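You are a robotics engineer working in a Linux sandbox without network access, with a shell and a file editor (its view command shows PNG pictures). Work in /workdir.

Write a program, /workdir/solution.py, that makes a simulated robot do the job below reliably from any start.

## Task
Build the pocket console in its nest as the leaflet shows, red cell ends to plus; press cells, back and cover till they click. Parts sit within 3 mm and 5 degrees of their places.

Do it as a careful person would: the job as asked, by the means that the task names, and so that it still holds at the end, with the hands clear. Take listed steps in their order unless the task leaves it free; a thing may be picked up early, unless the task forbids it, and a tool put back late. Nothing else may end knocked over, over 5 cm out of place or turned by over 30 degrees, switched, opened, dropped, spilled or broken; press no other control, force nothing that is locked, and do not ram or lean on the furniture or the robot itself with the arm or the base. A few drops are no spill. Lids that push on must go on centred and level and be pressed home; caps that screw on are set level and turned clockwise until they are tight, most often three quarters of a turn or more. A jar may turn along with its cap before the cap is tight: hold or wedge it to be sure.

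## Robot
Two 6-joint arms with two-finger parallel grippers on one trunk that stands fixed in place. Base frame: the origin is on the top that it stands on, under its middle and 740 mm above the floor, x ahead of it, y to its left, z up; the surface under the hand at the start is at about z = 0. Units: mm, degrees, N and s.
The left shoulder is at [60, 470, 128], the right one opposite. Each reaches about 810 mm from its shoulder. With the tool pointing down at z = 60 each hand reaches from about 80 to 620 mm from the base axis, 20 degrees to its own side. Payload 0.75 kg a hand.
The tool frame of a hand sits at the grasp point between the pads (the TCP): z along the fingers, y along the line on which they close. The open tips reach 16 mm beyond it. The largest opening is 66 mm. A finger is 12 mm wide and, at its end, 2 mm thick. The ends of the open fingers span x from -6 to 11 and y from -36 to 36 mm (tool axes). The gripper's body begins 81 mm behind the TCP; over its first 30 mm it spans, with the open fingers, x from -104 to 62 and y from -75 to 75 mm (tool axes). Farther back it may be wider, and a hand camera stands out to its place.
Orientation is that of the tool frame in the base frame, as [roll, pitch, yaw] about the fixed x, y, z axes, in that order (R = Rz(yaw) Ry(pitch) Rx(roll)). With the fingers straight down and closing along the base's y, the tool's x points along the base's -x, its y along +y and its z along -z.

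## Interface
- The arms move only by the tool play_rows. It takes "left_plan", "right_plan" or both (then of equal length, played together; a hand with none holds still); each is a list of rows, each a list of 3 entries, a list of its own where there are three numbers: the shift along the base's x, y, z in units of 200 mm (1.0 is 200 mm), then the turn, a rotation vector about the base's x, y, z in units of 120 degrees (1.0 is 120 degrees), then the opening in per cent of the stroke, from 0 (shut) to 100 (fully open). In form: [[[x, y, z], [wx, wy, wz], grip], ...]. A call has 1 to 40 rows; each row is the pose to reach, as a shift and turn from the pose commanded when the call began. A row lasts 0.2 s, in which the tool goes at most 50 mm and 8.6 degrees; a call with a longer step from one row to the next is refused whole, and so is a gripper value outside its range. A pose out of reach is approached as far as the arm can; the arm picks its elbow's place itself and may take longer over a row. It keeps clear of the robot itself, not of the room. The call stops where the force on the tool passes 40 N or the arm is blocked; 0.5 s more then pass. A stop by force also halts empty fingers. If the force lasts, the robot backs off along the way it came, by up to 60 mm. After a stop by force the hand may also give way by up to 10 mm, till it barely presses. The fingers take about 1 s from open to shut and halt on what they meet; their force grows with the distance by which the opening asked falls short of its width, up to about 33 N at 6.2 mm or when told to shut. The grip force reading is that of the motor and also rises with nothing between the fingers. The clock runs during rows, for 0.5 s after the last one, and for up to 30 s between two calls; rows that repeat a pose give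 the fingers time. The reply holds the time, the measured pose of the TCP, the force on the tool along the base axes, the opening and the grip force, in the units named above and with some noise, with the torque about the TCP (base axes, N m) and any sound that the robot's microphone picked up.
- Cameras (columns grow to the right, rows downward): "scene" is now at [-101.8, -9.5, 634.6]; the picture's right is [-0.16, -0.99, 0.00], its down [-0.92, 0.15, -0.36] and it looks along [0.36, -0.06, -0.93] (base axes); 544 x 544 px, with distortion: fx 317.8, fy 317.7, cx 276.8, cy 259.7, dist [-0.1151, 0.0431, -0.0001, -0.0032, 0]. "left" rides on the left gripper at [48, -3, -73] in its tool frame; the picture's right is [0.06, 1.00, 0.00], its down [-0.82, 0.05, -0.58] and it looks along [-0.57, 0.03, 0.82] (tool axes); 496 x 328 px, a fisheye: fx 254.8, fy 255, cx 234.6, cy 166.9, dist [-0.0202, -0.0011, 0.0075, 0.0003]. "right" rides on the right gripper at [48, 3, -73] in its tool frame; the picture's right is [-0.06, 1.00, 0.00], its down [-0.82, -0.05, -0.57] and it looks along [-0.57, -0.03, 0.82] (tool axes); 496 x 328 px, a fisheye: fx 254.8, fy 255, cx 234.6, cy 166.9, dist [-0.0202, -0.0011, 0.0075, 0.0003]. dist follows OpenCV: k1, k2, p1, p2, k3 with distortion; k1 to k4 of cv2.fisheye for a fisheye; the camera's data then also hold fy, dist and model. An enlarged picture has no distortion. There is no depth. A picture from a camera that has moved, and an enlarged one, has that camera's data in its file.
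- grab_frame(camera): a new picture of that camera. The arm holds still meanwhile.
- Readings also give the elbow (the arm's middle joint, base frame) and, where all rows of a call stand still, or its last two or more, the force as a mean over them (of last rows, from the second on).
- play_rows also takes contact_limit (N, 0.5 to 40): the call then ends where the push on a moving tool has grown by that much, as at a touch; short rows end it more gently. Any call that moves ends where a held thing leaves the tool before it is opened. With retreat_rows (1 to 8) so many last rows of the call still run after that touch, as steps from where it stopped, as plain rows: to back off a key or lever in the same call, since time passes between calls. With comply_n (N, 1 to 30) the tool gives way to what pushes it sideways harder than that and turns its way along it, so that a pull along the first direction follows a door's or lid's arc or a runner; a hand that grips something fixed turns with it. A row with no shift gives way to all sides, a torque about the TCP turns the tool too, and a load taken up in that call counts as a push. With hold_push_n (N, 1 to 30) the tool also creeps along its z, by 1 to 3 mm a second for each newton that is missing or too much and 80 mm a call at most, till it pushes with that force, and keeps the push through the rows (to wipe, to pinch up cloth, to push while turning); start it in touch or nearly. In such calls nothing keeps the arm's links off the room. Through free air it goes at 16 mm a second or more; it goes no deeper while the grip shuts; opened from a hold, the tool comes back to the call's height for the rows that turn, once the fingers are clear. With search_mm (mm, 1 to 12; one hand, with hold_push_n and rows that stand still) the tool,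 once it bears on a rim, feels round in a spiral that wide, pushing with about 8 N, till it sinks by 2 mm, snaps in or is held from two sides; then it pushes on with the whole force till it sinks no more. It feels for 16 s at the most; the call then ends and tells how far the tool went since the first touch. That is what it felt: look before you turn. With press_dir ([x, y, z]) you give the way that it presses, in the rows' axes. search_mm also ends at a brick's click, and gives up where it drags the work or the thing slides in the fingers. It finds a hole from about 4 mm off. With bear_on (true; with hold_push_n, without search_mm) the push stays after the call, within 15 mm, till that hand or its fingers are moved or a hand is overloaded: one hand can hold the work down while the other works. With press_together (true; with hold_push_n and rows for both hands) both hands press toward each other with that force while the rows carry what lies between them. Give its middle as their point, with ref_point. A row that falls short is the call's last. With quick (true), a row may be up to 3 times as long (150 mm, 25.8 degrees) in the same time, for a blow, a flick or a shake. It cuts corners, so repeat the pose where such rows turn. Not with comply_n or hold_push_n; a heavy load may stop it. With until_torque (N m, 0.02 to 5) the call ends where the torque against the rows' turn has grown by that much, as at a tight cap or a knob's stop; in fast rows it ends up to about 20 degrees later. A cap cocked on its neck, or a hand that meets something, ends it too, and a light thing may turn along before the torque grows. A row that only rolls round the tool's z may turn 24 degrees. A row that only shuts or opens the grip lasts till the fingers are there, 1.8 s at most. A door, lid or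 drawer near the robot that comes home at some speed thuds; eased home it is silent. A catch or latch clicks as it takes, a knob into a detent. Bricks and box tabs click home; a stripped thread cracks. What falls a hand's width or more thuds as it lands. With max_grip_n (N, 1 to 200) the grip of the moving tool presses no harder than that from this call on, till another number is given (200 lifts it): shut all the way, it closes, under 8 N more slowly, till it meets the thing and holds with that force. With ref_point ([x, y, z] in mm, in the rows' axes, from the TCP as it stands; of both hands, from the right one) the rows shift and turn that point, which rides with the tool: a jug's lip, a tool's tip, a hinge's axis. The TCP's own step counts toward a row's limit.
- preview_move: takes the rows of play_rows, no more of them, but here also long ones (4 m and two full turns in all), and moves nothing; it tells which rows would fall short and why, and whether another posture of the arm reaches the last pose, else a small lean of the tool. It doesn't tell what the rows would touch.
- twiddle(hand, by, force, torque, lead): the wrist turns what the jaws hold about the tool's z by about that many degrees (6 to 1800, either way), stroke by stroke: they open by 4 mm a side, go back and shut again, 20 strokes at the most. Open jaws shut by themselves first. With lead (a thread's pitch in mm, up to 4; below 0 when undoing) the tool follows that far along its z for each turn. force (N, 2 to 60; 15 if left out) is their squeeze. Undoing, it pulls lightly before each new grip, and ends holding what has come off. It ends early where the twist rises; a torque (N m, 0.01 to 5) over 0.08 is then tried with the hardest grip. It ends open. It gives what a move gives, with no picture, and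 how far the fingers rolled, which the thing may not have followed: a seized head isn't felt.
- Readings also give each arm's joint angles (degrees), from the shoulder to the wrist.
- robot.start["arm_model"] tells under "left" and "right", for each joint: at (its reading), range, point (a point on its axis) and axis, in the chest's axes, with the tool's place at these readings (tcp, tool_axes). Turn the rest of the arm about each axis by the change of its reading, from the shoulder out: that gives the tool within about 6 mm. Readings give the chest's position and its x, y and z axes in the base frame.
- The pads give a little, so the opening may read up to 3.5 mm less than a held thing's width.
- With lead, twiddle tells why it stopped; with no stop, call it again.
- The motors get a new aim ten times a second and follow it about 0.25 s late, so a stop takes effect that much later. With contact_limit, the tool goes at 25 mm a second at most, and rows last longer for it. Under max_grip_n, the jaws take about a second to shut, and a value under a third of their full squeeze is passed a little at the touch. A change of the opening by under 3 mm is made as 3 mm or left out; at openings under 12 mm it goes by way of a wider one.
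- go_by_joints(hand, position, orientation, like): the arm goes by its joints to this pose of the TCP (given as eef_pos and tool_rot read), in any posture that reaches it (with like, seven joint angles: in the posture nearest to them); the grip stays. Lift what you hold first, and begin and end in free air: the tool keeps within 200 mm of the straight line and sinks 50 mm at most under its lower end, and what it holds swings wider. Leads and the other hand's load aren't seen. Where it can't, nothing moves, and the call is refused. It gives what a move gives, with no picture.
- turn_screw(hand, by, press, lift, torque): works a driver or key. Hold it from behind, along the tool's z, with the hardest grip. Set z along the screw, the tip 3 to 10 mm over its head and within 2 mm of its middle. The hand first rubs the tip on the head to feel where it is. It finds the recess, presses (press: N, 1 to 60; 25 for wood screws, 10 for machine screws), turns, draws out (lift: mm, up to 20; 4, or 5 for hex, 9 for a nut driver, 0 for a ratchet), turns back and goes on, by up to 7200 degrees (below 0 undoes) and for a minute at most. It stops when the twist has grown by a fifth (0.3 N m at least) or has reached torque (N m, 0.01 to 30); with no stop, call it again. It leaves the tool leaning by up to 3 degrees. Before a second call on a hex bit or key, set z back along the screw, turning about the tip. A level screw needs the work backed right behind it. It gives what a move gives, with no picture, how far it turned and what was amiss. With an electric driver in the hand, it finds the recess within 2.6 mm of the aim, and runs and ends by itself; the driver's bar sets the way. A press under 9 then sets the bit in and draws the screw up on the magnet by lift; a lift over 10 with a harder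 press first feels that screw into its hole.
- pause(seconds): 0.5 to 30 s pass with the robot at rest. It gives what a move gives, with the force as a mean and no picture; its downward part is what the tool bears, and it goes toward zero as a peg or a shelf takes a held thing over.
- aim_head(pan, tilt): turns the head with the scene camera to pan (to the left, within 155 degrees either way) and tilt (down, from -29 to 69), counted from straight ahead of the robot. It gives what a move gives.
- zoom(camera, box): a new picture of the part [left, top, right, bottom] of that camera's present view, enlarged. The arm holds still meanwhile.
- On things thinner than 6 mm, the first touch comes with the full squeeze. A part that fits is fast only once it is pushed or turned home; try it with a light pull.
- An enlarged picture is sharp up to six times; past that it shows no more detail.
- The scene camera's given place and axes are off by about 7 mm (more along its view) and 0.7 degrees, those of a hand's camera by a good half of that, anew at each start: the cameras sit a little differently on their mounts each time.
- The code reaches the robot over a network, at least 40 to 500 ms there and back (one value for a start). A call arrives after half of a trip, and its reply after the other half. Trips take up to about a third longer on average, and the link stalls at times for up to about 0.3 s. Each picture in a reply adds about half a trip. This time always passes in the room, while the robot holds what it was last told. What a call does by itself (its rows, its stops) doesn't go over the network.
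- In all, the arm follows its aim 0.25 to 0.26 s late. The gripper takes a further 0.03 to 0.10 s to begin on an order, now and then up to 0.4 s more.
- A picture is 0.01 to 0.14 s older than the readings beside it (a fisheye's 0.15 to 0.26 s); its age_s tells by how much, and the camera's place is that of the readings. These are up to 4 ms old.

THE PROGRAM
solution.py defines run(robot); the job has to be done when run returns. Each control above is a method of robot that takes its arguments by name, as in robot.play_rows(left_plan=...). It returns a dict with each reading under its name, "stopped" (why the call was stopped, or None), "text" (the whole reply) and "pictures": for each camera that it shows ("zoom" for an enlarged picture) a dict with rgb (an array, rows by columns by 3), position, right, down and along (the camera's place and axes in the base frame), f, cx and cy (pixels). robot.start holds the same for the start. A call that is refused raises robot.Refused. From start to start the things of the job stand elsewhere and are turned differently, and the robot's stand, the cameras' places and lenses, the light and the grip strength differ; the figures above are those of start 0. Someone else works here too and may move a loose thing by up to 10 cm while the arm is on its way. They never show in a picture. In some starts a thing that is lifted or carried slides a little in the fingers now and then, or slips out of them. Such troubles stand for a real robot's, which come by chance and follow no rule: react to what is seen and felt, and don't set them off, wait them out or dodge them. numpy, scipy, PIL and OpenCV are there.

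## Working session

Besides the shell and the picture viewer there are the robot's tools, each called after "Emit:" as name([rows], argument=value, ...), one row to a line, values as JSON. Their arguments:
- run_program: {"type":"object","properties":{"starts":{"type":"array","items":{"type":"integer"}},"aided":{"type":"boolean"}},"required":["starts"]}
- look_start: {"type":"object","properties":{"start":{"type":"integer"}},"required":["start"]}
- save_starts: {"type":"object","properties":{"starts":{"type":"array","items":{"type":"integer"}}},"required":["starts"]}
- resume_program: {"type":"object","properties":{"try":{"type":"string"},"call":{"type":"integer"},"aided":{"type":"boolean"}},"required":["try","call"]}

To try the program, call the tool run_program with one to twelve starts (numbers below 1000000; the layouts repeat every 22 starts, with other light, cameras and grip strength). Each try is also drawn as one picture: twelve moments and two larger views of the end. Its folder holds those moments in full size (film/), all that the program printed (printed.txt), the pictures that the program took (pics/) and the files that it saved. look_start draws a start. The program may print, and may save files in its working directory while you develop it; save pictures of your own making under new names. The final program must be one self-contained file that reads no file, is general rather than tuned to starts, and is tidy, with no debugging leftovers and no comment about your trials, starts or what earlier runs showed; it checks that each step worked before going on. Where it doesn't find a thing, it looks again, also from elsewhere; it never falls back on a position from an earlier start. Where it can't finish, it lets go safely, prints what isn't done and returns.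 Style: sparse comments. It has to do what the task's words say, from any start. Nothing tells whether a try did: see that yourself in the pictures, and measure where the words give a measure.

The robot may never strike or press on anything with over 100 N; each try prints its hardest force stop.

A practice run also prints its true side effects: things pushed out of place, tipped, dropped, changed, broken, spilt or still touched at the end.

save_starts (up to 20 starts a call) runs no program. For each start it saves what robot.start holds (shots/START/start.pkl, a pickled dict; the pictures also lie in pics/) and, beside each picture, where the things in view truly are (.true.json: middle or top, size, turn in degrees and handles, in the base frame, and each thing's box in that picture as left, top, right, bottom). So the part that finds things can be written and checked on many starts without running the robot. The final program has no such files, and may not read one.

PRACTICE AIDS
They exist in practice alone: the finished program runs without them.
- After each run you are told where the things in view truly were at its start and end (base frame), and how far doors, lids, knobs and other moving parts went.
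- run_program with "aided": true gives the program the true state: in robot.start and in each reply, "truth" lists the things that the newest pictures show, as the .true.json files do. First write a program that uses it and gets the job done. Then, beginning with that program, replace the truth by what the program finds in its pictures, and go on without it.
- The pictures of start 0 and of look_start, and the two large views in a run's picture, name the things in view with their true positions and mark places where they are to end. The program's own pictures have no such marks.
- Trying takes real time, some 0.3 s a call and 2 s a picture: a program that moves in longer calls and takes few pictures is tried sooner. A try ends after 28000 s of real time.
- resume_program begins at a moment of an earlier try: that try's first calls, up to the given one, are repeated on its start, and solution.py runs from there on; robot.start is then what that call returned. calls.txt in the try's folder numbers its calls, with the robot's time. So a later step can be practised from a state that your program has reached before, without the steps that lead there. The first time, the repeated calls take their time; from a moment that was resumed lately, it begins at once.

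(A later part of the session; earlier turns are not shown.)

```bash
cd /workdir && cat src/d_shape.py src/d_tint.py src/e_pose.py
```

```text
# ---------------------------------------------------------------- solid models

class Solid:
    """A convex body between two outlines with equally many corners, less any holes."""

    def __init__(self, low, high, colour=None, holes=(), traced=True):
        self.low, self.high = np.array(low, float), np.array(high, float)
        self.colour, self.holes, self.traced = colour, list(holes), traced
        corners = np.vstack([self.low, self.high])
        self.middle = corners.mean(0)
        self.radius = np.linalg.norm(corners - self.middle, axis=1).max()
        low2, high2 = np.roll(self.low, -1, 0), np.roll(self.high, -1, 0)
        caps = [np.cross(ring, np.roll(ring, -1, 0)).sum(0) for ring in (self.low, self.high)]
        normals = unit(np.vstack([np.cross(high2 - self.low, self.high - low2), caps]))
        on = np.vstack([(self.low + high2) / 2, self.low.mean(0), self.high.mean(0)])
        self.normals = normals * np.where(np.sum(normals * (on - self.middle), 1) < 0, -1, 1)[:, None]
        self.offsets = (corners @ self.normals.T).max(0)
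        n = len(self.low)
        side = self.normals[:n]
        self.edges = np.concatenate([
            np.stack([self.high, high2, side, np.tile(self.normals[-1], (n, 1))], 1),
            np.stack([self.low, low2, side, np.tile(self.normals[-2], (n, 1))], 1),
            np.stack([self.low, self.high, side, np.roll(side, 1, 0)], 1)])
        if np.linalg.norm(self.high.mean(0) - self.low.mean(0)) < 0.15:
            self.edges = self.edges[:n]

    def moved(self, T):
        return Solid(apply(T, self.low), apply(T, self.high), self.colour,
                     [h.moved(T) for h in self.holes], self.traced)

    def span(self, origin, rays):
        slope = rays @ self.normals.T
        t = (self.offsets - self.normals @ origin) / np.where(np.abs(slope) < 1e-9, 1e-9, slope)
        ins, outs = np.where(slope < -1e-9, t, -1e9), np.where(slope >= -1e-9, t, 1e9)
        return ins.max(1), outs.min(1), ins.argmax(1), outs.argmin(1)

    def hit(self, origin, rays):
        t, end, face, _ = self.span(origin, rays)
        normal = self.normals[face]
        spans = [(h, *h.span(origin, rays)) for h in self.holes]
        for hole, a, b, _, out in spans * min(len(spans), 2):
            through = (a <= t + 1e-2) & (b > t) & (b > a)
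            t = np.where(through, b, t)
            normal[through] = -hole.normals[out[through]]
        return np.where((t < end - 2e-2) & (t > 0), t, np.inf), normal

    def depth(self, points):
        """How far points lie inside (negative: at least that far outside)."""
        d = (self.offsets - points @ self.normals.T).min(-1)
        for hole in self.holes:
            d = np.minimum(d, -hole.depth(points))
        return d


def prism(outline, z0, z1, colour=None, top=None, **more):
    outline = np.asarray(outline, float)
    top = outline if top is None else np.asarray(top, float)
    return Solid(np.c_[outline, np.full(len(outline), z0)], np.c_[top, np.full(len(top), z1)], colour, **more)


def rectangle(x0, x1, y0, y1):
    return [(x0, y0), (x1, y0), (x1, y1), (x0, y1)]


def block(x0, x1, y0, y1, z0, z1, colour=None, **more):
    return prism(rectangle(x0, x1, y0, y1), z0, z1, colour, **more)


def slab(x, y, dx, dy, z0, z1, colour=None, **more):
    return block(x - dx / 2, x + dx / 2, y - dy / 2, y + dy / 2, z0, z1, colour, **more)


def circle(x, y, r, n=32):
    a = (np.arange(n) + 0.5) * 2 * np.pi / n
    return np.c_[np.cos(a), np.sin(a)] * r * (1 + 3.3 / n ** 2) + (x, y)


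def disc(x, y, r, z0, z1, colour=None, r1=None, **more):
    n = 32 if r > 4 else 20
    return prism(circle(x, y, r, n), z0, z1, colour, circle(x, y, r1 or r, n), **more)


class Shape:
    def __init__(self, solids):
        self.solids = solids
        self.middles = np.array([s.middle for s in solids])
        self.radii = np.array([s.radius for s in solids])
        traced = [(p, p is not s) for s in solids if s.traced for p in [s] + s.holes if p.traced]
        self.edges = np.concatenate([p.edges for p, _ in traced]) if traced else np.zeros((0, 4, 3))
        self.hollow = np.concatenate([np.full(len(p.edges), h) for p, h in traced] + [np.zeros(0, bool)])
        self.corners = np.vstack([np.vstack([s.low, s.high]) for s in solids])
        self.middle = (self.corners.min(0) + self.corners.max(0)) / 2
        self.size = np.linalg.norm(self.corners - self.middle, axis=1).max()

    def clearance(self, points, within):
        """The least distance of the points from the shape, negative inside, and within at the most."""
        points = points[np.linalg.norm(points - self.middle, axis=1) < self.size + within]
        near = cdist(self.middles, points) < self.radii[:, None] + within
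        return min([within] + [-self.solids[k].depth(points[near[k]]).max() for k in np.flatnonzero(near.any(1))])


def cast(bodies, origin, rays):
    """Distance, shaded colour and body number of what each ray meets; bodies are (shape, pose)."""
    distance, colour, owner = np.full(len(rays), np.inf), np.full((len(rays), 3), np.nan), np.full(len(rays), -1)
    for number, (shape, T) in enumerate(bodies):
        o, d = apply(inv(T), origin), rays @ T[:3, :3]
        to = shape.middle - o
        passing = np.flatnonzero(to @ to - (d @ to) ** 2 < shape.size ** 2)
        to = shape.middles - o
        near = np.sum(to ** 2, 1) - (d[passing] @ to.T) ** 2 < shape.radii ** 2
        for k in np.flatnonzero(near.any(0)):
            solid, which = shape.solids[k], passing[near[:, k]]
            t, normal = solid.hit(o, d[which])
            first = t < distance[which]
            which = which[first]
            distance[which], owner[which] = t[first], number
            light = 0.62 + 0.38 * (normal[first] @ T[2, :3])
            colour[which] = np.nan if solid.colour is None else np.outer(light, solid.colour)
    return distance, colour, owner


# ---------------------------------------------------------------- fitting models to edges

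class Trace:
    """Points on a model's edges that a view should show, with the colour step expected across each."""

    def __init__(self, view, shape, T, others=(), count=500):
        self.view = view
        eye = view.T[:3, 3]
        a, b, n1, n2 = shape.edges.transpose(1, 0, 2)
        toward = apply(inv(T), eye) - (a + b) / 2
        f1, f2 = np.sum(n1 * toward, 1) > 0, np.sum(n2 * toward, 1) > 0
        sharp = np.sum(n1 * n2, 1) < 0.85
        usable = np.where(sharp, f1 | f2 | shape.hollow, (f1 != f2) & ~shape.hollow)
        reach = np.linalg.norm(np.cross(b - a, unit(toward)), axis=1) / np.linalg.norm(toward, axis=1)
        ends = np.cumsum(reach * view.f[0] * usable)
        at = np.arange(1.0, ends[-1], max(2.5, ends[-1] / 12000))
        edge = np.searchsorted(ends, at)
        part = (ends[edge] - at) / (ends - np.r_[0, ends[:-1]])[edge]
        points = a[edge] + (b - a)[edge] * part[:, None]
        local = apply(inv(view.T) @ T, points)
        keep = np.flatnonzero(view.inside(view.pixel(local), 4) & (local[:, 2] > 15))
        self.spacing = max(2.5, ends[-1] / 12000) * max(1.0, len(keep) / 2 / count)
        if len(keep) > 2 * count:
            keep = keep[np.linspace(0, len(keep) - 1, 2 * count).astype(int)]
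        self.edge, self.part, self.points = edge[keep], part[keep], points[keep]
        self.tangents = unit(b - a)[self.edge]
        self.step = self.hue = np.zeros((len(keep), 3))
        self.weight = self.loose = np.ones(len(keep))
        if not len(keep):
            return
        px, normal = self.place(T)
        world = apply(T, self.points)
        rays = np.vstack([unit(world - eye), view.rays(px + 1.2 * normal), view.rays(px - 1.2 * normal)])
        distance, colour, owner = cast([(shape, T), *others], eye, rays)
        distance, colour, owner = distance.reshape(3, -1), colour.reshape(3, -1, 3), owner.reshape(3, -1)
        own = np.linalg.norm(world - eye, axis=1)
        step = colour[1] - colour[2]
        size = np.linalg.norm(step, axis=1)
        drop = np.abs(np.minimum(distance[1], 1e4) - np.minimum(distance[2], 1e4)) > 1.5 + 6 * own / view.f[0]
        touches = (np.abs(distance[1:] - own) < 0.6 + 5 * own / view.f[0]) & (owner[1:] == 0)
        covered = ((distance[1:] < own - 1.0) & (owner[1:] > 0)).any(0)
        plain = size < 12
        self.step = np.nan_to_num(unit(step)) * ~plain[:, None]
        shade = colour[1:].mean(2, keepdims=True)
        hue = np.subtract(*colour[1:] / shade)
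        tinted = np.linalg.norm(hue, axis=1) > 0.08
        mean = unit(np.add(*colour[1:] / shade))
        self.hue = np.nan_to_num(unit(hue - mean * np.sum(hue * mean, 1, keepdims=True))) * tinted[:, None]
        shaded = ~tinted & (np.abs(np.log(shade[0] / shade[1])[:, 0]) < 0.55)
        self.loose = np.where(self.step.any(1), 0.4 * shaded, 0.7)
        self.weight = np.where(plain, 0.4, np.where(shaded, 0.55, np.clip(np.nan_to_num(size, nan=70) / 70, 0.6, 1.0)))
        self.select((distance[0] > own - 0.35) & touches.any(0) & ~covered & (~plain | drop))

    def select(self, keep):
        for name in ("edge", "part", "points", "tangents", "step", "hue", "loose", "weight"):
            setattr(self, name, getattr(self, name)[keep])

    def place(self, T):
        M = inv(self.view.T) @ T
        px = self.view.pixel(apply(M, self.points))
        along = unit(self.view.pixel(apply(M, self.points + 0.1 * self.tangents)) - px)
        return px, np.c_[-along[:, 1], along[:, 0]]

    def response(self, px, normal, offsets, blur=0.0):
        """The strength of the expected edge at offsets (points, n, 2) from each point."""
        at = (px[:, None] + offsets).astype(np.float32)
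        gx, gy = (cv2.remap(g, at, None, cv2.INTER_LINEAR) for g in self.view.gradients(blur))
        g = gx * normal[:, None, :1] + gy * normal[:, None, 1:]
        size = np.linalg.norm(g, axis=2)
        aligned = size / (np.sqrt(np.sum(gx ** 2 + gy ** 2, 2)) + 0.3)
        signed = np.maximum(np.einsum("pnc,pc->pn", g, self.step), 0) ** 2 / (size + 1e-6)
        tinted = 1.5 * np.einsum("pnc,pc->pn", g, self.hue)
        return np.max([signed, tinted, self.loose[:, None] * size], 0) * aligned ** 2

    def evidence(self, T, offsets, blur, fineness):
        """How much the picture speaks for the model when that is moved by each of the offsets."""
        r = self.response(*self.place(T), offsets[None], blur)
        return self.weight @ (r / (r + 5.0) - 0.3) * self.spacing / fineness

    def match(self, T, reach):
        """Finds the edge across each point, within reach pixels."""
        px, normal = self.place(T)
        s = np.arange(-np.ceil(reach) - 1, np.ceil(reach) + 1.5)
        r = self.response(px, normal, s[None, :, None] * normal[:, None])
        peak = (r[:, 1:-1] >= r[:, :-2]) & (r[:, 1:-1] > r[:, 2:])
        k = 1 + np.argmax(peak * np.sqrt(r[:, 1:-1]) * np.exp(-0.7 * (s[1:-1] / reach) ** 2), 1)
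        i = np.arange(len(k))
        before, here, after = r[i, k - 1], r[i, k], r[i, k + 1]
        off = s[k] + np.clip(0.5 * (after - before) / np.maximum(2 * here - before - after, 1e-6), -0.5, 0.5)
        self.normal, self.found = normal, px + off[:, None] * normal
        self.strength = np.clip((here - 0.8) / 2.0, 0, 1) * peak[i, k - 1]
        return off

    def misses(self, T):
        return np.sum((self.view.project(apply(T, self.points)) - self.found) * self.normal, 1)

    def slopes(self, T):
        px = self.view.project(apply(T, self.points) + 0.01 * np.eye(4, 3)[:, None])
        return np.sum((px[:3] - px[3]) * self.normal, 2).T / 0.01


def trace_in(view, shape, T, others, count):
    """A trace that is drawn more densely if little of the model shows."""
    trace = Trace(view, shape, T, others, count)
    return trace if len(trace.points) > count / 3 else Trace(view, shape, T, others, 4 * count)


def scale(view, point):
    """Pixels per millimetre at a point."""
    return view.f[0] / np.linalg.norm(point - view.T[:3, 3])


class Fit:
    """A pose with the share of the model's edges that agree, and the covariance about its centre."""

    def __init__(self, T, score=0.0, count=0, doubt=None, centre=None, evidence=-np.inf):
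        self.T, self.score, self.count = T, score, count
        self.doubt, self.centre, self.evidence = doubt, centre, evidence


def fit(views, shape, T, others=(), reach=2.0, spread=(5, 5, 5, 5, 5, 5), prior=None, axes=np.eye(3),
        centre=None, slack=0.03, count=400, rounds=12):
    """Moves a model onto the edges in the views.

    spread is how far (mm and degrees, along axes) it may be from prior, slack how far each view may be off.
    others are the bodies round it, or a function that gives them for a view.
    """
    prior = T if prior is None else prior
    middle = shape.middle if centre is None else np.asarray(centre, float)
    around = others if callable(others) else lambda view: others
    to_middle, frame = shift(*middle), block_diag(axes, axes)
    stiffness = [frame @ np.diag(1.0 / np.square(spread)) @ frame.T]
    for view in views:
        sight = apply(T, middle) - view.T[:3, 3]
        stiffness.append(np.linalg.inv(slack ** 2 * np.eye(3) + np.outer(sight, sight) * (0.06 / shape.size) ** 2))
    stiffness, offsets = block_diag(*stiffness), np.zeros((len(views), 3))
    traces, traced_at = {}, None
    for number in range(rounds):
        moved = np.inf if traced_at is None else np.abs(gap(traced_at, T) * np.repeat([1, shape.size / 57], 3)).max()
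        if moved > 0.8 or (number == 6 and moved > 0.2):
            traces = {k: trace_in(v, shape, shift(*offsets[k]) @ T, around(v), count) for k, v in enumerate(views)}
            traces, traced_at = {k: t for k, t in traces.items() if len(t.points) > 5}, T
        if not traces:
            return Fit(T)
        rows = []
        for k, trace in traces.items():
            seen = shift(*offsets[k]) @ T
            span = max(reach * scale(trace.view, apply(T, trace.points.mean(0))), 2.5)
            trace.match(seen, span)
            J = np.zeros((len(trace.points), len(stiffness)))
            J[:, 6 + 3 * k:9 + 3 * k] = J[:, :3] = trace.slopes(seen)
            J[:, 3:6] = np.radians(np.cross((trace.points - middle) @ T[:3, :3].T, J[:, :3]))
            weight = trace.weight * trace.strength * min(1.0, 150 / len(J)) / max(1.0, span / 5) ** 2
            rows.append((J, trace.misses(seen), weight, np.full(len(J), span)))
        J, miss, weight, span = (np.concatenate(column) for column in zip(*rows))
        off, d = np.r_[gap(prior @ to_middle, T @ to_middle), offsets.ravel()], np.zeros(len(stiffness))
        for soft in (1.0, 0.5, 0.3, 0.3):
            w = weight / (1 + ((miss + J @ d) / (soft * span)) ** 2) ** 2
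            H = stiffness + J.T @ (J * w[:, None])
            d = -np.linalg.solve(H, stiffness @ off + J.T @ (w * miss))
        T, offsets = nudge(T @ to_middle, d[:6]) @ inv(to_middle), offsets + d[6:].reshape(-1, 3)
        if span.max() <= 2.5 and np.abs(d).max() < 0.03:
            break
        reach *= 0.6
    agree = total = evidence = 0.0
    for k, trace in traces.items():
        fineness = scale(trace.view, apply(T, middle))
        near = max(1.2, 0.18 * fineness)
        close = np.abs(trace.match(shift(*offsets[k]) @ T, near + 1.3)) < near
        agree += trace.weight @ (trace.strength * close)
        total += trace.weight.sum()
        evidence += trace.weight @ (trace.strength * close - 0.45) * trace.spacing / fineness
    return Fit(T, agree / total, total, np.linalg.inv(H)[:6, :6], apply(T, middle), evidence)


def slide(view, shape, T, others=(), reach=15.0, turns=(0,), count=200, steps=14):
    """Tries a model at shifts across the view, and turned about the upright; gives the best pose and its evidence."""
    trace, best = Trace(view, shape, T, others, count), (T, -np.inf)
    if len(trace.points) < 6:
        return T, 0.0
    middle = apply(T, trace.points.mean(0))
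    fineness = scale(view, middle)
    grid = np.linspace(-1, 1, 2 * int(np.clip(reach * fineness / 2, 2, steps)) + 1) * reach * fineness
    offsets = np.array(list(product(grid, grid)))
    for angle in turns:
        turned = shift(*middle) @ turn(z=angle) @ shift(*-middle) @ T
        evidence = trace.evidence(turned, offsets, round(grid[1] - grid[0]) * 0.45, fineness)
        k = np.argmax(evidence)
        if evidence[k] > best[1]:
            at = view.project(middle)
            eye, swing = view.T[:3, 3], between(*view.rays([at, at + offsets[k]]))
            best = shift(*(eye + swing @ (middle - eye) - middle)) @ turned, evidence[k]
    return best


# ---------------------------------------------------------------- finding things by colour

def tint(rgb):
    """Two measures of hue and a lightly weighted one of brightness."""
    log = np.log(np.asarray(rgb, np.float32) + 8)
    return np.stack([log[..., 0] - log[..., 1], log[..., 2] - log[..., 1], 0.3 * log.mean(-1)], -1)


def lattice(middle, half, pitch):
    steps = [np.arange(-int(h / pitch), int(h / pitch) + 1) * pitch for h in half]
    return np.stack(np.meshgrid(*steps, [0.0], indexing="ij"), -1)[:, :, 0] + middle


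class Sheet:
    """A view laid out on a level plane, and how much each spot differs from the bodies known to be there."""

    def __init__(self, view, bodies, middle, half, pitch):
        self.pitch, self.eye, self.points = pitch, view.T[:3, 3], lattice(middle, half, pitch)
        px = view.project(self.points)
        smooth = cv2.GaussianBlur(view.rgb, (0, 0), max(0.3, 0.35 * pitch * scale(view, middle)))
        self.tint = tint(cv2.remap(smooth, px.astype(np.float32), None, cv2.INTER_LINEAR))
        rays = unit(self.points - self.eye)
        _, colour, owner = cast(bodies, self.eye, rays.reshape(-1, 3))
        known, owner = tint(colour).reshape(self.tint.shape), owner.reshape(px.shape[:2])
        seen = view.inside(px) & (rays @ view.T[:3, 2] > 0.3) & np.isfinite(known[..., 0])
        self.novelty = np.zeros(seen.shape, np.float32)
        if not seen.any():
            return
        self.tint -= np.median((self.tint - known)[seen], 0)
        for body in np.unique(owner[seen]):
            mine = seen & (owner == body)
            known[mine] += np.clip(np.median((self.tint - known)[mine], 0), -0.1, 0.1)
        step = max(1, round(1.2 / pitch))
        differences = [np.sum((self.tint - np.roll(known, (i * step, j * step), (0, 1))) ** 2, -1)
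                       for i in (-1, 0, 1) for j in (-1, 0, 1)]
        least = np.nan_to_num(np.min(differences, 0)) * seen
        self.novelty = (least ** 2 / (least ** 2 + 0.13 ** 4)).astype(np.float32)

    def likeness(self, paint):
        width = 0.17 + 0.18 * np.linalg.norm(paint[:2] - tint(GREY)[:2])
        return np.exp(-0.5 * np.sum((self.tint - paint) ** 2, -1) / width ** 2).astype(np.float32)

    def merit(self, bodies, yaws):
        """How well each spot matches a group of bodies, judged by its colours from above, and at which yaw."""
        size = max(np.linalg.norm(apply(T, shape.corners)[:, :2], axis=1).max() for shape, T in bodies)
        rim = 3 + 0.1 * size
        points = lattice(np.zeros(3), (size + rim + self.pitch,) * 2, self.pitch)
        eye = np.array([0, 0, 5000.0])
        _, colour, owner = cast(bodies, eye, unit(points - eye).reshape(-1, 3))
        inside = (owner >= 0).reshape(points.shape[:2])
        paints = tint(np.where(np.isnan(colour), GREY, colour)).reshape(points.shape)
        ring = ~inside & (ndimage.distance_transform_edt(~inside) * self.pitch < rim)
        layers, left = [], inside.copy()
        while left.sum() > 0.04 * inside.sum():
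            values, counts = np.unique(paints[left].round(1), axis=0, return_counts=True)
            paint = values[counts.argmax()]
            mask = left & (np.linalg.norm(paints - paint, axis=-1) < 0.15)
            left &= ~mask
            kernel = mask / inside.sum() - 0.6 * ring / ring.sum() * mask.sum() / inside.sum()
            layers.append((self.novelty * self.likeness(paint), kernel.astype(np.float32)))
        maps = []
        for yaw in yaws:
            M = cv2.getRotationMatrix2D(((len(points) - 1) / 2,) * 2, float(yaw), 1.0)
            maps.append(sum(cv2.filter2D(layer, -1, cv2.warpAffine(kernel, M, kernel.shape),
                                         borderType=cv2.BORDER_CONSTANT) for layer, kernel in layers))
        return np.max(maps, 0), np.asarray(yaws)[np.argmax(maps, 0)]

    def peaks(self, merit, apart, count):
        merit, found = merit.copy(), []
        for _ in range(count):
            found.append(np.unravel_index(merit.argmax(), merit.shape))
            merit[np.linalg.norm(self.points - self.points[found[-1]], axis=-1) < apart] = -1
        return found

    def behind(self, merit, points):
        """The merit of the spots that lie in line with the points."""
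        corner = self.points[0, 0]
        spots = self.eye + (points - self.eye) * (corner[2] - self.eye[2]) / (points[:, 2:] - self.eye[2])
        return ndimage.map_coordinates(merit, (spots - corner)[:, :2].T / self.pitch, order=1)


# ---------------------------------------------------------------- how a loose part lies

def attitudes(part):
    """Rotations that cover the ways in which a part can come to rest."""
    found, fine, large = [], part.axis == 2 or part.turns == 4, part.shape.size > 25
    for tilt in np.arange(0, 181, 15) if fine else (0, 14, 28, 90, 152, 166, 180) if large else (0, 25, 50, 90, 180):
        ways = 1 + int((24 if large else 20 if fine else 13) * abs(np.sin(np.radians(tilt))) + 1e-6)
        pitch = 15 if ways == 1 else 90 if fine or tilt == 90 else 22.5
        spins = [0] if part.axis == 2 else np.arange(0, 360 / part.turns, pitch)
        found += [turn(z=way) @ turn(y=tilt) @ turn(z=spin)
                  for way in np.arange(ways) * 360 / ways for spin in spins]
    return found


class Relief:
    """The heights of the known bodies round a point, on which a part must rest."""

    def __init__(self, bodies, point, part):
        eye, self.part = np.r_[point[:2], 5000], part
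        self.grid = lattice(np.r_[point[:2], 0], (36 + 1.5 * part.shape.size,) * 2, 1.0)
        self.height = 5000 - cast(bodies, eye, unit(self.grid - eye).reshape(-1, 3))[0].reshape(self.grid.shape[:2])
        self.limits = ndimage.minimum_filter(self.height, 4), ndimage.maximum_filter(self.height, 3)
        self.points = part.points[::1 + len(part.points) // 150] - part.shape.middle

    def bearing(self, R, spots):
        """The least and greatest height of the part's middle over each spot, when it is turned by R."""
        points = apply(R, self.points)
        cells = np.round(spots[..., None, :2] + points[:, :2] - self.grid[0, 0, :2]).astype(int)
        cells = cells.clip(0, len(self.grid) - 1)
        return [(height[cells[..., 0], cells[..., 1]] - points[:, 2]).max(-1) for height in self.limits]

    def amiss(self, R, spots, heights):
        """How far the part would be sunk in; floating counts less, for it may lie on something unknown."""
        low, high = self.bearing(R, spots)
        return np.maximum(low - 0.4 - heights, 0) + 0.3 * np.clip(heights - high - 0.7, 0, 6)

    def places(self, point):
        """Places round a point where the part's middle can lie, and how likely each one is."""
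        size = self.part.shape.size
        spots, heights = lattice(np.r_[point[:2], 0], (30 + size / 2,) * 2, 2.0)[:, :, None], np.arange(3, 60, 2.0)
        tilted = [turn(z=way) @ turn(y=tilt) for way in range(0, 360, 60) for tilt in (350 / size, 700 / size)]
        amiss = np.min([self.amiss(R, spots, heights) for R in [np.eye(4)] + tilted], 0)
        away = np.linalg.norm((spots - point)[..., :2], axis=-1)
        chance = np.exp(-0.5 * (amiss / 1.2) ** 2 - 0.5 * (away / (12 + size / 3)) ** 2) * (amiss < 1.7)
        return (spots + np.outer(heights, [0, 0, 1]))[chance > 0.02], chance[chance > 0.02]


def sweep(views, others, relief, point, turns, reach, pitch):
    """Tries a part turned in many ways at places all round a point; gives the best pose for each turn, best first."""
    shape, steps = relief.part.shape, np.arange(-reach, reach + 0.01, pitch)
    places = point + np.stack(np.meshgrid(steps, steps, steps, indexing="ij"), -1)
    evidence = np.array([-2 * shape.size * relief.amiss(R, places[:, :, :1], places[..., 2]).ravel() for R in turns])
    places = places.reshape(-1, 3)
    for view, near in zip(views, others):
        fineness = scale(view, point)
        cell = max(1, round(0.8 * pitch * fineness))
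        offsets = view.project(places) - view.project(point)
        cells, which = np.unique(np.round(offsets / cell), axis=0, return_inverse=True)
        for k, R in enumerate(turns):
            T = shift(*point) @ R @ shift(*-shape.middle)
            lift = np.clip(relief.bearing(R, point)[0] - point[2], 0, reach)
            trace = Trace(view, shape, shift(z=lift) @ T, near, 60)
            if len(trace.points) > 5:
                evidence[k] += trace.evidence(T, cell * cells, 0.45 * cell, fineness)[which.ravel()]
    ranked = np.argsort(-evidence.max(1))
    return [shift(*places[evidence[k].argmax()]) @ turns[k] @ shift(*-shape.middle) for k in ranked]


def recognise(views, relief, point, around):
    """Finds a part's pose near a point, from views of several sides."""
    part, others = relief.part, [around(view) for view in views]
    shape, turns = part.shape, attitudes(part)

    def refine(T):
        return fit(views, shape, T, around, min(0.13 * shape.size, 3.5), (3, 3, 3, 12, 12, 12),
                   slack=np.clip(shape.size / 80, 0.15, 0.5), count=120)

    def worth(found):
        middle = apply(found.T, shape.middle)
        amiss = relief.amiss(pose(R=found.T[:3, :3]), middle, middle[2])
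        return found.evidence + min(shape.size, 23) * (0.5 * found.T[2, 2] - 3 * amiss)

    def polish(found, stride):
        steps = stride * np.r_[np.eye(3), -np.eye(3)]
        return max([found] + [refine(shift(*step) @ found.T) for step in steps], key=worth)

    for reach, pitch, stride in ((7.0, 1.4, 2), (3.2, 0.8, 1)):
        ranked = sweep(views, others, relief, point, turns[::stride], reach, pitch)
        point = np.median([apply(T, shape.middle) for T in ranked[:3]], 0)
    tried = []
    for T in ranked:
        if len(tried) < 8 and all(np.linalg.norm(gap(other, part.like(T, other))[3:]) > 20 for other in tried):
            tried.append(T)
    best = max(map(refine, tried), key=worth)
    if shape.size > 25:
        flips = [shift(*shape.middle) @ turn(*180 * axis) @ shift(*-shape.middle) for axis in np.eye(4, 3)]
        best = max((polish(polish(refine(best.T @ flip), 3.0), 1.5) for flip in flips), key=worth)
    best = polish(best, 1.5)
    if part.turns == 4:
        best = max([best] + [refine(best.T @ turn(z=spin)) for spin in range(10, 90, 10)], key=worth)
    return best
```

```bash
cd /workdir && cat src/e_models.py dev2.py exp/log.py exp/e21.py build.sh
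```

```text
# ---------------------------------------------------------------- the kit
# Frames: x away from the robot, y to its left, z up, each part as it lies in the finished console.

MAT, TAN, PURPLE, STEEL, IVORY = (120, 165, 148), (205, 192, 168), (140, 95, 195), (170, 174, 184), (215, 212, 202)
ORANGE, TEAL, RED, GREEN = (225, 120, 52), (30, 140, 145), (205, 55, 55), (35, 115, 62)
WHITE, GREY, SLATE, DARK, BLACK = (215, 217, 222), (160, 163, 170), (92, 96, 110), (62, 62, 68), (46, 46, 50)
SIGNS = (-1, 1)
FLOOR, WALL = 22.0, 31.75


def face_shape():
    cuts = [slab(0, 0, 33.2, 44.2, 19.9, FLOOR),
            disc(9, 42, 5.55, 19, FLOOR + 0.02), disc(1, 57, 5.55, 19, FLOOR + 0.02),
            slab(-3, -50, 21.9, 7.9, 19, FLOOR), slab(-3, -50, 7.9, 21.9, 19, FLOOR)]
    solids = [slab(0, 0, 58, 144, 20, FLOOR, PURPLE, holes=cuts),
              slab(0, 0, 33.2, 44.2, 19.1, 19.2, (160, 168, 162), traced=False),
              block(-29, -27.15, -72, 72, FLOOR, WALL, PURPLE), block(27.15, 29, -40.5, 40.5, FLOOR, WALL, PURPLE),
              disc(-16, 47, 10.2, FLOOR, 24.45, PURPLE, holes=[disc(-16, 47, 9.33, FLOOR, 24.45)])]
    solids += [disc(x, y, 7.37, FLOOR - 0.03, FLOOR + 0.04, paint, holes=[disc(x, y, 5.55, 20, 23, traced=False)])
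               for x, y, paint in ((9, 42, (55, 165, 175)), (1, 57, ORANGE))]
    solids += [slab(-20.5 + 3 * i, 47, 1.2, 11.1, FLOOR - 0.03, FLOOR + 0.04, DARK) for i in range(4)]
    for x, y in ((19.5, 30), (-19.1, -32)):
        solids += [disc(x, y, 2.9, FLOOR, 32, PURPLE), disc(x, y, 1.5, 32, 35.2, PURPLE),
                   disc(x, y, 1.5, 35.2, 36.9, PURPLE, r1=0.45)]
    for b in SIGNS:
        solids += [block(-27.15, 29, b * 70.15, b * 72, FLOOR, WALL, PURPLE),
                   block(27.15, 29, b * 63.5, b * 70.15, FLOOR, WALL, PURPLE),
                   block(21.8, 23, b * 42, b * 62, FLOOR, 25.5, PURPLE),
                   disc(17, b * 66, 2.15, FLOOR, 32, PURPLE), disc(-21, b * 65.7, 2.15, FLOOR, 32, PURPLE)]
        for a in SIGNS:
            solids += [block(a * 20.5, a * 21.7, b * 19.1, b * 25.5, FLOOR, 25.7, PURPLE),
                       block(a * 15, a * 20.5, b * 25.5, b * 26.7, FLOOR, 25.7, PURPLE),
                       block(a * 25.2, a * 26.9, b * 20, b * 28, FLOOR, 34.4, PURPLE),
                       block(a * 12, a * 20, b * 68.2, b * 69.9, FLOOR, 34.4, PURPLE)]
    return Shape(solids)


def nest_shape():
    clamps = [clamp for s in SIGNS for clamp in (block(s * 30.2, s * 37, -25.9, 25.9, 14.5, 24.3, IVORY),
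                                                 block(-19.9, 19.9, s * 73, s * 80, 14.5, 24.3, IVORY))]
    return Shape([slab(0, 0, 94.1, 182.3, 0, 14.5, STEEL)] + clamps)


def tray_shape(x, y, stands):
    solids = [slab(0, 0, 2 * x, 2 * y, 0, 4, TAN), block(x - 2.65, x, -39, 39, 9.9, 30, traced=False)]
    for s in SIGNS:
        solids += [block(s * x, s * (x - 2.65), -y, y, 4, 9.9, TAN),
                   block(2.65 - x, x - 2.65, s * y, s * (y - 2.65), 4, 9.9, TAN)]
    return Shape(solids + stands)


def key_tray_shape():
    stands = [(54, -14, 21.7, 21.7), (-2, 56, 15.7, 15.7), (-2, 18, 10.6, 10.6), (-2, -14.4, 10.6, 10.6),
              (-50.6, 34, 9.8, 21.9), (-50.6, -30, 9.8, 21.9), (54, -60, 18, 18), (-2, -58, 10, 25.8)]
    return tray_shape(89.8, 94.8, [slab(*stand, 4, 10, TAN) for stand in stands]
                      + [slab(52, 46, 32, 42, 4, 10, TAN, traced=False)])


def board_tray_shape():
    cradles = [slab(x, y, 16, 5, 4, 12, TAN, traced=False) for x in (-56, -88) for y in (-61, -31)]
    return tray_shape(124.7, 94.8, cradles)


def speaker_shape():
    return Shape([disc(0, 0, 8.25, 0, 0.75, r1=9), disc(0, 0, 9, 0.75, 4),
                  disc(0, 0, 9, 4, 4.7, r1=6), disc(0, 0, 6, 4.7, 8),
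                  disc(0, 0, 5.9, 8, 8.02, WHITE, traced=False), disc(0, 0, 4.52, 8.02, 8.05, DARK),
                  disc(0, 0, 8.2, -0.02, 0, WHITE, traced=False), disc(0, 0, 7.75, -0.02, -0.05, DARK)])


def screen_shape():
    return Shape([slab(0, 0, 39.5, 49.5, 0.1, 7.15, (120, 115, 108)),
                  slab(0, 0, 39.5, 49.5, 7.1, 7.2, WHITE, traced=False),
                  block(-19.75, -8.8, -13.1, 13.1, 7.2, 7.28, (220, 140, 70))])


def round_key_shape(paint):
    return Shape([disc(0, 0, 4, 0, 0.9, paint, r1=4.84), disc(0, 0, 4.84, 0.9, 5.3, paint),
                  disc(0, 0, 6.3, 5.3, 11, paint, holes=[disc(0, 0, 4.35, 8.25, 11)])])


def cross_key_shape():
    return Shape([slab(0, 0, 20.2, 6.26, 0.35, 5.02, DARK), slab(0, 0, 6.26, 20.2, 0.35, 5.02, DARK),
                  disc(0, 0, 12.47, 5.02, 11.02, DARK, holes=[disc(0, 0, 9.56, 8, 11.02)]),
                  disc(0, 0, 3, 0, 0.35, DARK, traced=False)])


def shoulder_key_shape():
    return Shape([block(-0.95, 3.9, -10.6, 10.6, 0, 9.4, GREY), block(-3.85, -0.95, -12.9, 12.9, 0, 9.4, GREY)])


def oval_pad_shape():
    a = np.linspace(0, np.pi, 17)
    end = np.c_[7.35 * np.cos(a), 7.35 * np.sin(a) + 8.45]
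    solids = [prism(np.vstack([end, -end]), 3.2, 6.25, WHITE)]
    for y in (-8.5, 8.5):
        solids += [disc(0, y, 2.16, 6.25, 6.45, DARK), disc(0, y, 3.5, 0, 3.2, WHITE, traced=False)]
    return Shape(solids)


def round_pad_shape():
    dots = [disc(x, y, 2.16, 6.3, 6.5, DARK) for x, y in ((7.5, 0), (0, 7.5), (-7.5, 0), (0, -7.5))]
    return Shape([disc(0, 0, 12.57, 3.5, 5.7, WHITE), disc(0, 0, 12.57, 5.7, 6.3, WHITE, r1=11.97),
                  disc(0, 0, 8.5, 0, 3.5, WHITE, traced=False)] + dots)


def board_shape():
    solids = [slab(0, 0, 48, 134, 0, 1.55, GREEN, holes=[disc(19.5, 30, 2, -1, 1.55), disc(-19.1, -32, 2, -1, 1.55)]),
              slab(4, -48, 14, 14, 1.55, 3.05, BLACK), slab(-4, 44, 15.9, 7.7, 1.55, 3.55, BLACK),
              slab(-18.9, -48, 8.1, 9.3, 1.55, 5.2)] + [disc(x, 58, 3.15, 1.55, 8.1, (25, 35, 70)) for x in (-2, 10)]
    for x in (-13, 13):
        solids += [slab(x, 0, 11, 45.2, 1.55, 2.3, BLACK), block(x - 6.55, x + 6.55, -24.75, -22.55, 9.8, 10.7, RED)]
        for b in SIGNS:
            solids.append(block(x - 6.5, x + 6.5, b * 22.6, b * 24.7, 1.55, 10.6, BLACK))
            solids += [block(x + a * 5.6, x + a * 7.1, b * 13, b * 19, 1.55, 7.6, BLACK) for a in SIGNS]
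    return Shape(solids)


def cell_shape():
    pieces = [disc(0, 0, 5.08, -21.3, -10.2, RED), disc(0, 0, 5.08, -10.2, 21.65, (66, 68, 80)),
              disc(0, 0, 5.08, 21.65, 22.1, WHITE, r1=4.6, traced=False), disc(0, 0, 1.8, -22.2, -21.3, traced=False)]
    return Shape([piece.moved(turn(x=-90)) for piece in pieces])


def back_shape():
    cuts = [slab(0, 0, 43, 52, 14.7, 16.6), slab(0, 0, 54.3, 140.3, -1, 14.8)]
    return Shape([slab(0, 0, 57.8, 143.8, 0, 16.6, PURPLE, holes=cuts)])


def cover_shape():
    return Shape([slab(0, 0, 46.4, 56.2, 3.5, 7, SLATE), slab(0, 0, 42, 51, 0.3, 3.5, SLATE)])


@lru_cache(maxsize=None)
def jaws(width):
    """Both fingers in the hand's frame, whose origin lies between their ends."""
    solids = []
    for s in SIGNS:
        def cut(x0, x1, y0, y1):
            return [(x, s * (width / 2 + y)) for x, y in ((x0, y0), (x1, y0), (x1, y1), (x0, y1))]
        waist = cut(-19.3, 13.1, 3.95, 19.5)
        solids += [prism(waist, -40, 0, BLACK, cut(-5.04, 5.04, -0.13, 1.45)),
                   prism(cut(-27, 18, 6.2, 24), -62, -40, BLACK, waist, traced=False),
                   prism(cut(10, 27, 6, 24), -68, -54, BLACK, cut(10, 25, 5.5, 23), traced=False)]
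    shape = Shape(solids)
    outer = shape.edges[:, :2, 2].max(1) > -39
    shape.edges, shape.hollow = shape.edges[outer], shape.hollow[outer]
    return shape


def skin(solid, pitch, part=1.0):
    """Points all over a solid's sides, from its high end over the given part of its length."""
    length, points = np.linalg.norm(solid.high - solid.low, axis=1).max() * part, []
    for s in np.linspace(0, part, 2 + int(length / pitch)):
        ring = solid.high + s * (solid.low - solid.high)
        for a, b in zip(ring, np.roll(ring, -1, 0)):
            points.append(np.linspace(a, b, 1 + int(np.linalg.norm(b - a) / pitch), endpoint=False))
    return np.vstack(points)


@lru_cache(maxsize=None)
def hand_points(width):
    """The fingers, with the strips that their ends sweep on the way in, and the bulk behind them."""
    fingers = jaws(width).solids
    swept = [block(-5, 5, s * width / 2, s * (width / 2 + 0.1), -12, 0) for s in SIGNS]
    bulk = [block(-108, 58, -75, 75, -127, -96), block(-40, 40, -40, 40, -230, -127),
            slab(0, 0, 42, 42, -25, 0).moved(shift(44, 0, -88) @ turn(y=-35))]
    return (np.vstack([skin(f, 1.3, 0.3) for f in fingers[::3]] + [skin(s, 2.0) for s in swept]
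                      + [skin(f, 5.0) for f in fingers]), np.vstack([skin(b, 18.0) for b in bulk]))


TABLE = Shape([block(-400, 900, -900, 900, -30, 0, MAT, traced=False)]), np.eye(4)
FEET = Shape([prism(circle(60, y, r, 8), z0, z1, traced=False) for y in (-470, 470)
              for r, z0, z1 in ((105, 0, 12.5), (65, 12.5, 80))] + [disc(0, 0, 48, 0, 40, traced=False)]), np.eye(4)
POST = Shape([disc(0, 0, 34, 40, 600)]), np.eye(4)
CLUTTER = Shape([prism(rectangle(148, 430, -310, 350), 0, 270, top=rectangle(220, 430, -310, 350)),
                 prism(rectangle(60, 215, -610, -398), 0, 100, top=rectangle(85, 190, -580, -425)),
                 block(50, 190, 450, 590, 0, 45)])  # room for the leaflet and the heaps of cloth, from the nest
import pickle,json,glob,sys,os,time
src=''.join(open(f).read() for f in sorted(glob.glob('/workdir/src/*.py')))
open('/workdir/_all.py','w').write(src)
_d=open('/workdir/dev.py').read()
exec(compile(src,'/workdir/_all.py','exec'))
exec(_d[_d.index('def start(s)'):])
_l=open('/workdir/exp/lib0.py').read(); exec(_l[_l.index('def pack('):_l.index('def jump(')])
np.set_printoptions(precision=2,suppress=True,linewidth=200)
def truth(s):
    th={}
    for f in sorted(glob.glob(f'/workdir/shots/{s}/pics/*.true.json')):
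        for t in json.load(open(f))['things']: th.setdefault((t['name'],tuple(round(c) for c in t.get('centre',[0]))),t)
    return list(th.values())
class Fx: pass
NAMES={'orange key':'round orange keycap','teal key':'round teal keycap','cross key':'cross keycap','speaker':'small speaker'}
PARTS={p.name:p for p in parts_list(Fx(),Fx(),Fx())}
SHAPES={'face':face_shape(),'key tray':key_tray_shape(),'board tray':board_tray_shape(),**{n:p.shape for n,p in PARTS.items()}}
NEST=nest_shape()
def runlog(d):
    d=d if os.path.isdir(d) else '/workdir/runs/'+d
    return pickle.load(open(d+'/log.pkl','rb'))
def getview(L,n):
    d=L['views'][n]; v=View.__new__(View); v.__dict__.update(d); v.slopes={}; v.rgb=cv2.imdecode(d['jpg'],1)[...,::-1].copy()
    v.own=[] if d['eye']=='scene' else [(jaws(round(2*d['width'])/2),d['hand'])]
    return v
def world(v,*without):
    W=getattr(v,'world',{}); return [TABLE,FEET]+([(NEST,W['face'])] if 'face' in W else [])+[(SHAPES[n],T) for n,T in W.items() if n not in without]+v.own
def show(run,ns,names=None,size=300,cols=5,gain=1.3,fits=True,count=250):
    L=runlog(run) if isinstance(run,str) else run; ims=[]
    for n in ns:
        v=getview(L,n); F=[l for l in L['log'] if l['kind']=='fit' and n in l['views'] and l['name'] in SHAPES]
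        k=size/v.size[0]; t=str(n)
        if F and fits:
            f=max(F,key=lambda l:l['score']); im=overlay(v,[(SHAPES[f['name']],f['T'])],world(v,f['name']),k=k,count=count,gain=gain); t+=f" {f['name'][:12]} {f['score']:.2f}"
        else: im=overlay(v,[],k=k,gain=gain)
        ims.append(label(im,t))
    return ims
def out(ims,cols=5):
    if os.path.exists('v/a.png'): os.remove('v/a.png')
    savepng('v/a.png',grid_im(ims,cols))
def trace(run,t0,t1,ref=None):
    L=runlog(run) if isinstance(run,str) else run; R=[l for l in L['log'] if l['kind']=='read' and t0<=l['t']<=t1]
    T0=R[0]['T']; C0=R[0]['cmd']; ref=T0[:3,3] if ref is None else np.array(ref)
    for l in R: print('%.0f'%l['t'],'at',l['T'][:3,3]-ref,'cmd',(l['cmd']@TIP)[:3,3]-(C0@TIP)[:3,3]+T0[:3,3]-ref,'rot',gap(T0,l['T'])[3:].round(1),'f',np.round(l['f']).astype(int),l['w'],l['ff'])
def crop(v,c,r,size=300,gain=1.4):
    c=np.array(c,float); k=size/(2*r); M=np.array([[k,0,size/2-k*c[0]],[0,k,size/2-k*c[1]]]); im=cv2.warpAffine(v.rgb,M,(size,size),flags=cv2.INTER_CUBIC)
    return np.clip(255*(im/255.)**(1/gain),0,255).astype(np.uint8)
def trace2(run,t0,t1,ref,s=0,arm='right'):
    L=runlog(run) if isinstance(run,str) else run; ch=chain(start(s),arm); R=[l for l in L['log'] if l['kind']=='read' and l['arm']==arm and t0<=l['t']<=t1]; T0=R[0]['T']
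    K=np.array([130.,130,227,78,100,20])
    for l in R:
        q=l['q']; T,J=ch.forward(q); J[:3]+=np.radians(np.cross(J[3:].T,T[:3,:3]@TIP[:3,3]).T); r=np.linalg.norm((T[:3,3]-ch.point[1])[:2])
        lag=ch.ik(l['cmd'],q)-q-[0,-.5-.0015*r,-.3,0,.02,0]
        print('%.0f'%l['t'],l['T'][:3,3]-ref,'lag',lag[:5],'rot',gap(T0,l['T'])[3:].round(1),'f',np.round(l['f']).astype(int),l['w'],l['ff'])
def scat(x,y,c,title='',size=350):
    im=np.full((size,size,3),255,np.uint8); x=np.asarray(x,float); y=np.asarray(y,float)
    X=25+(x-x.min())/np.ptp(x)*(size-35); Y=size-25-(y-y.min())/np.ptp(y)*(size-45)
    for a,b,k in zip(X,Y,c): cv2.circle(im,(int(a),int(b)),2,tuple(int(v) for v in k),-1)
    cv2.putText(im,f'{title} x {x.min():.0f}..{x.max():.0f} y {y.min():.0f}..{y.max():.0f}',(3,12),0,.42,(0,0,0)); return im


import pickle, time
LOG=[]; _P=[]; T00=time.time()
def say(*a):
    _P.append(' '.join(str(np.round(x,2)) if isinstance(x,(float,np.ndarray,np.floating)) else str(x) for x in a)); open('say.txt','a').write(_P[-1]+'\n')
np.set_printoptions(precision=2,suppress=True,linewidth=200,legacy="1.25")
NPIC=[0]; VIEWS={}; NOW=[0.0]; BENCH=[None]
_pic=Eye.picture
def _picture(self,point=None,radius=0.0):
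    v=_pic(self,point,radius); NPIC[0]+=1; v.n=NPIC[0]; v.eye=self.name; v.width=getattr(self,'width',0)
    d={k:x for k,x in v.__dict__.items() if k not in('rgb','own','slopes')}; d['hand']=self.T; d['t']=NOW[0]; d['q']=getattr(self,'q',None)
    d['jpg']=cv2.imencode('.jpg',v.rgb[...,::-1],[cv2.IMWRITE_JPEG_QUALITY,96,cv2.IMWRITE_JPEG_SAMPLING_FACTOR,cv2.IMWRITE_JPEG_SAMPLING_FACTOR_444])[1]
    b=BENCH[0]
    if b: d['world']={t.name:t.T for t in b.fixtures+[p for p in b.parts if b.ground(p) is not None]}
    VIEWS[v.n]=d
    return v
Eye.picture=_picture
_read=Arm.read
_se=Arm.settle
def _settle(self):
    T0=self.T; n0=len(LOG); _se(self); d=gap(T0,self.T)
    if np.linalg.norm(d[:3])>0.35: say('     DRIFT',d,len(LOG)-n0)
Arm.settle=_settle
def _rd(self,reply):
    _read(self,reply); NOW[0]=reply['time']; self.reply=reply
    LOG.append(dict(kind='read',arm=self.name,t=reply['time'],q=self.q.copy(),T=self.T if self in self.calibration.slots else None,cmd=getattr(self,'command',None),w=self.width,opening=getattr(self,'opening',66),f=reply[self.name+'_ft_force'],ff=reply[self.name+'_finger_force'],stopped=reply.get('stopped'),truth=reply.get('truth'),
       extra={k:v for k,v in reply.items() if not k.startswith(('stops','left','right','chest','head','pictures','text','truth','time','stopped','arm_model'))}))
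    if LOG[-1]['extra'] or reply.get('stopped'): say('     EXTRA',LOG[-1]['extra'],reply.get('stopped'))
    for line in reply.get('text','').split('\n'):
        if any(w in line.lower() for w in ('click','sound','thud','heard')): say('     TEXT',line)
Arm.read=_rd
import traceback
def _short(x):
    if isinstance(x,Fit): return f'Fit({x.score:.2f},{int(x.count)})'
    if isinstance(x,(Part,Fixture,Eye)): return x.name
    if isinstance(x,np.ndarray) and x.shape==(4,4): return f'<{x[0,3]:.1f} {x[1,3]:.1f} {x[2,3]:.1f} l{lean(x):.0f}>'
    if isinstance(x,np.ndarray): return str(x) if x.size<7 else '..'
    if isinstance(x,(float,np.floating)): return f'{x:.2f}'
    if isinstance(x,(tuple,list)): return '('+' '.join(_short(y) for y in x[:7])+')'
    if isinstance(x,Grip): return f'grip{x.width}/{x.centre[2]}'
    return str(x)[:40]
DEPTH=[0]
def watch(cls,name,args=True):
    f=getattr(cls,name)
    def g(self,*a,**k):
        t0=NOW[0]; n0=len(LOG); DEPTH[0]+=1; r='?'
        try:
            r=f(self,*a,**k); return r
        except Exception as e: r='!! '+str(e); raise
        finally:
            DEPTH[0]-=1; calls=sum(l['kind']=='read' for l in LOG[n0:])
            if name=='fit_in': say('     WALL',round(time.time()-T00),'cpu',round(time.process_time())); dump()
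            say(f'{t0:4.0f}+{NOW[0]-t0:<3.0f}#{NPIC[0]:<3}'+' '*DEPTH[0]+name,*([_short(x) for x in a[:args if args is not True else 9]] if args else []),f'[{calls}]','->',r if isinstance(r,str) else _short(r),*([self.left(a[0]),gap(self.T,a[0])[3:].round(1)] if isinstance(self,Arm) else []))
            LOG.append(dict(kind='call',name=name,t0=t0,t=NOW[0],n0=n0,a=[x for x in a if isinstance(x,np.ndarray)]))
    setattr(cls,name,g)
for n in ('creep','guide','align'): watch(Arm,n,1)
for n in ('take_stock','study','locate','choose_grasp','resting','pick','set_down','seat','let_go','fit_in','attempt','press','recover','look_round','calibrate'): watch(Builder,n,2)
_lih=Builder.look_in_hand
def _look(self,arm):
    L=arm.load.local.copy(); n0=len(LOG); r=_lih(self,arm); m=shift(*arm.load.shape.middle); say('     in hand',f'#{NPIC[0]}',r,[round(l['score'],2) for l in LOG[n0:] if l['kind']=='fit'],gap(L@m,arm.load.local@m),'at',(arm.load.local@m)[:3,3],'hold z',(arm.hold@m)[2,3],'w',arm.width); return r
Builder.look_in_hand=_look
_fit=fit
def fit(views,shape,T,*a,**k):
    F=_fit(views,shape,T,*a,**k); b=BENCH[0]
    name=([t.name for t in [b.face,b.keys,b.boards]+b.parts if t.shape is shape] or ['other'])[0] if b else '?'
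    LOG.append(dict(kind='fit',name=name,views=[getattr(v,'n',0) for v in views],T0=T,T=F.T,score=F.score,count=F.count,t=NOW[0]))
    return F
_obs=Calibration.observe
def _observe(self,eye,fixture,found):
    c=shift(*apply(inv(found.T),found.centre)); d=gap(fixture.T@c,found.T@c); _obs(self,eye,fixture,found)
    say(f'{NOW[0]:4.0f}    #{NPIC[0]:<3}   obs',eye.name,fixture.name,found.score,int(found.count),d,eye.trim)
Calibration.observe=_observe
_bi=Bench.__init__
def _binit(self,robot):
    _bi(self,robot); BENCH[0]=self
Bench.__init__=_binit
def dump(): pickle.dump(dict(log=LOG,views=VIEWS),open('log.pkl','wb'))
_sits=Builder.inspect
def _s(self,arm,part):
    r=_sits(self,arm,part); F=[l for l in LOG if l['kind']=='fit'][-7 if part.shaky else -3:]; goal=part.base.T@part.seat; c=shift(*part.shape.middle); miss=gap(goal@c,part.like(part.T,goal)@c)
    say(f'{NOW[0]:4.0f}    #{NPIC[0]:<3}   SITS',part.name,np.round(r,1),miss.round(1),round(max(f['score'] for f in F),2),'C'*self.robot.clicks); return r
Builder.inspect=_s
_push=Arm.push
def _p(self,way):
    T=self.T; _push(self,way); say('     push',gap(T,self.T),'z',self.T[2,3],'f',np.array(self.reply[self.name+'_ft_force']),BENCH[0].robot.clicks)
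Arm.push=_p
_cf=Arm.can_follow
def _c(self,path):
    pm=self.robot.preview_move; box=[]
    class R:
        def preview_move(s,**k): r=pm(**k); box.append(r['text']); return r
    robot,self.robot=self.robot,R()
    try: r=_cf(self,path)
    finally: self.robot=robot
    if not r: say('     ORACLE',len(path),round(min(map(self.leeway,path))),self.posed(q=path[-1])[:3,3].round(),box[0][28:130])
    return r
Arm.can_follow=_c
_mv=Arm.move
def _m(self,*poses):
    _mv(self,*poses); LOG.append(dict(kind='move',arm=self.name,t=NOW[0],miss=gap(poses[-1],self.T),T=poses[-1]))
Arm.move=_m
_run=run
def run(robot):
    try: _run(robot)
    except Exception: say(traceback.format_exc()[-1500:]); print('CRASH')
    finally: dump()

_ga=Listener.__getattr__
def _g(self,control):
    f=_ga(self,control)
    def c(**k):
        r=f(**k)
        if r.get('heard'): say('     HEARD',control,r['heard'],self.clicks)
        return r
    return c
Listener.__getattr__=_g
# continue an earlier try: the first DONE parts are taken to be in their seats
def _run(robot):
    class R:
        def __getattr__(s,k): return getattr(robot,k)
    r=R(); r.start=dict(robot.start); r.start['pictures']={c:robot.grab_frame(camera=c)['pictures'][c] for c in ('scene','left','right')}
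    b=Builder(Listener(r)); done,todo=b.parts[:DONE],b.parts[DONE:]
    for arm in (b.left,b.right):
        arm.send([shift(z=40)@arm.command]); arm.regain()
    for p in done: p.on,p.local,p.known=p.base,p.seat,True
    b.calibration.enter(b.face,[170,FACEY,0,0],[3,3,.7,1]); b.fixtures.append(b.face)
    N={p.name:p for p in done}
    if 'near cell' in N: b.absorb(N['board'],N['far cell'],N['near cell'])
    if 'back' in N:
        b.absorb(N['back']); c=todo[0]; c.put(b.face,shift(150,90,10)); c.known=False
    b.park(b.left); b.park(b.right)
    say('face',b.survey(b.head,b.face,[b.overview(b.face)]))
    for fx in (b.keys,b.boards): say('found',fx.name,b.find_fixture(fx))
    for p in todo[:1]: b.finish(p)
    b.withdraw()
#!/bin/sh
cat src/*.py exp/log.py exp/$1.py > ${2:-solution.py}
```

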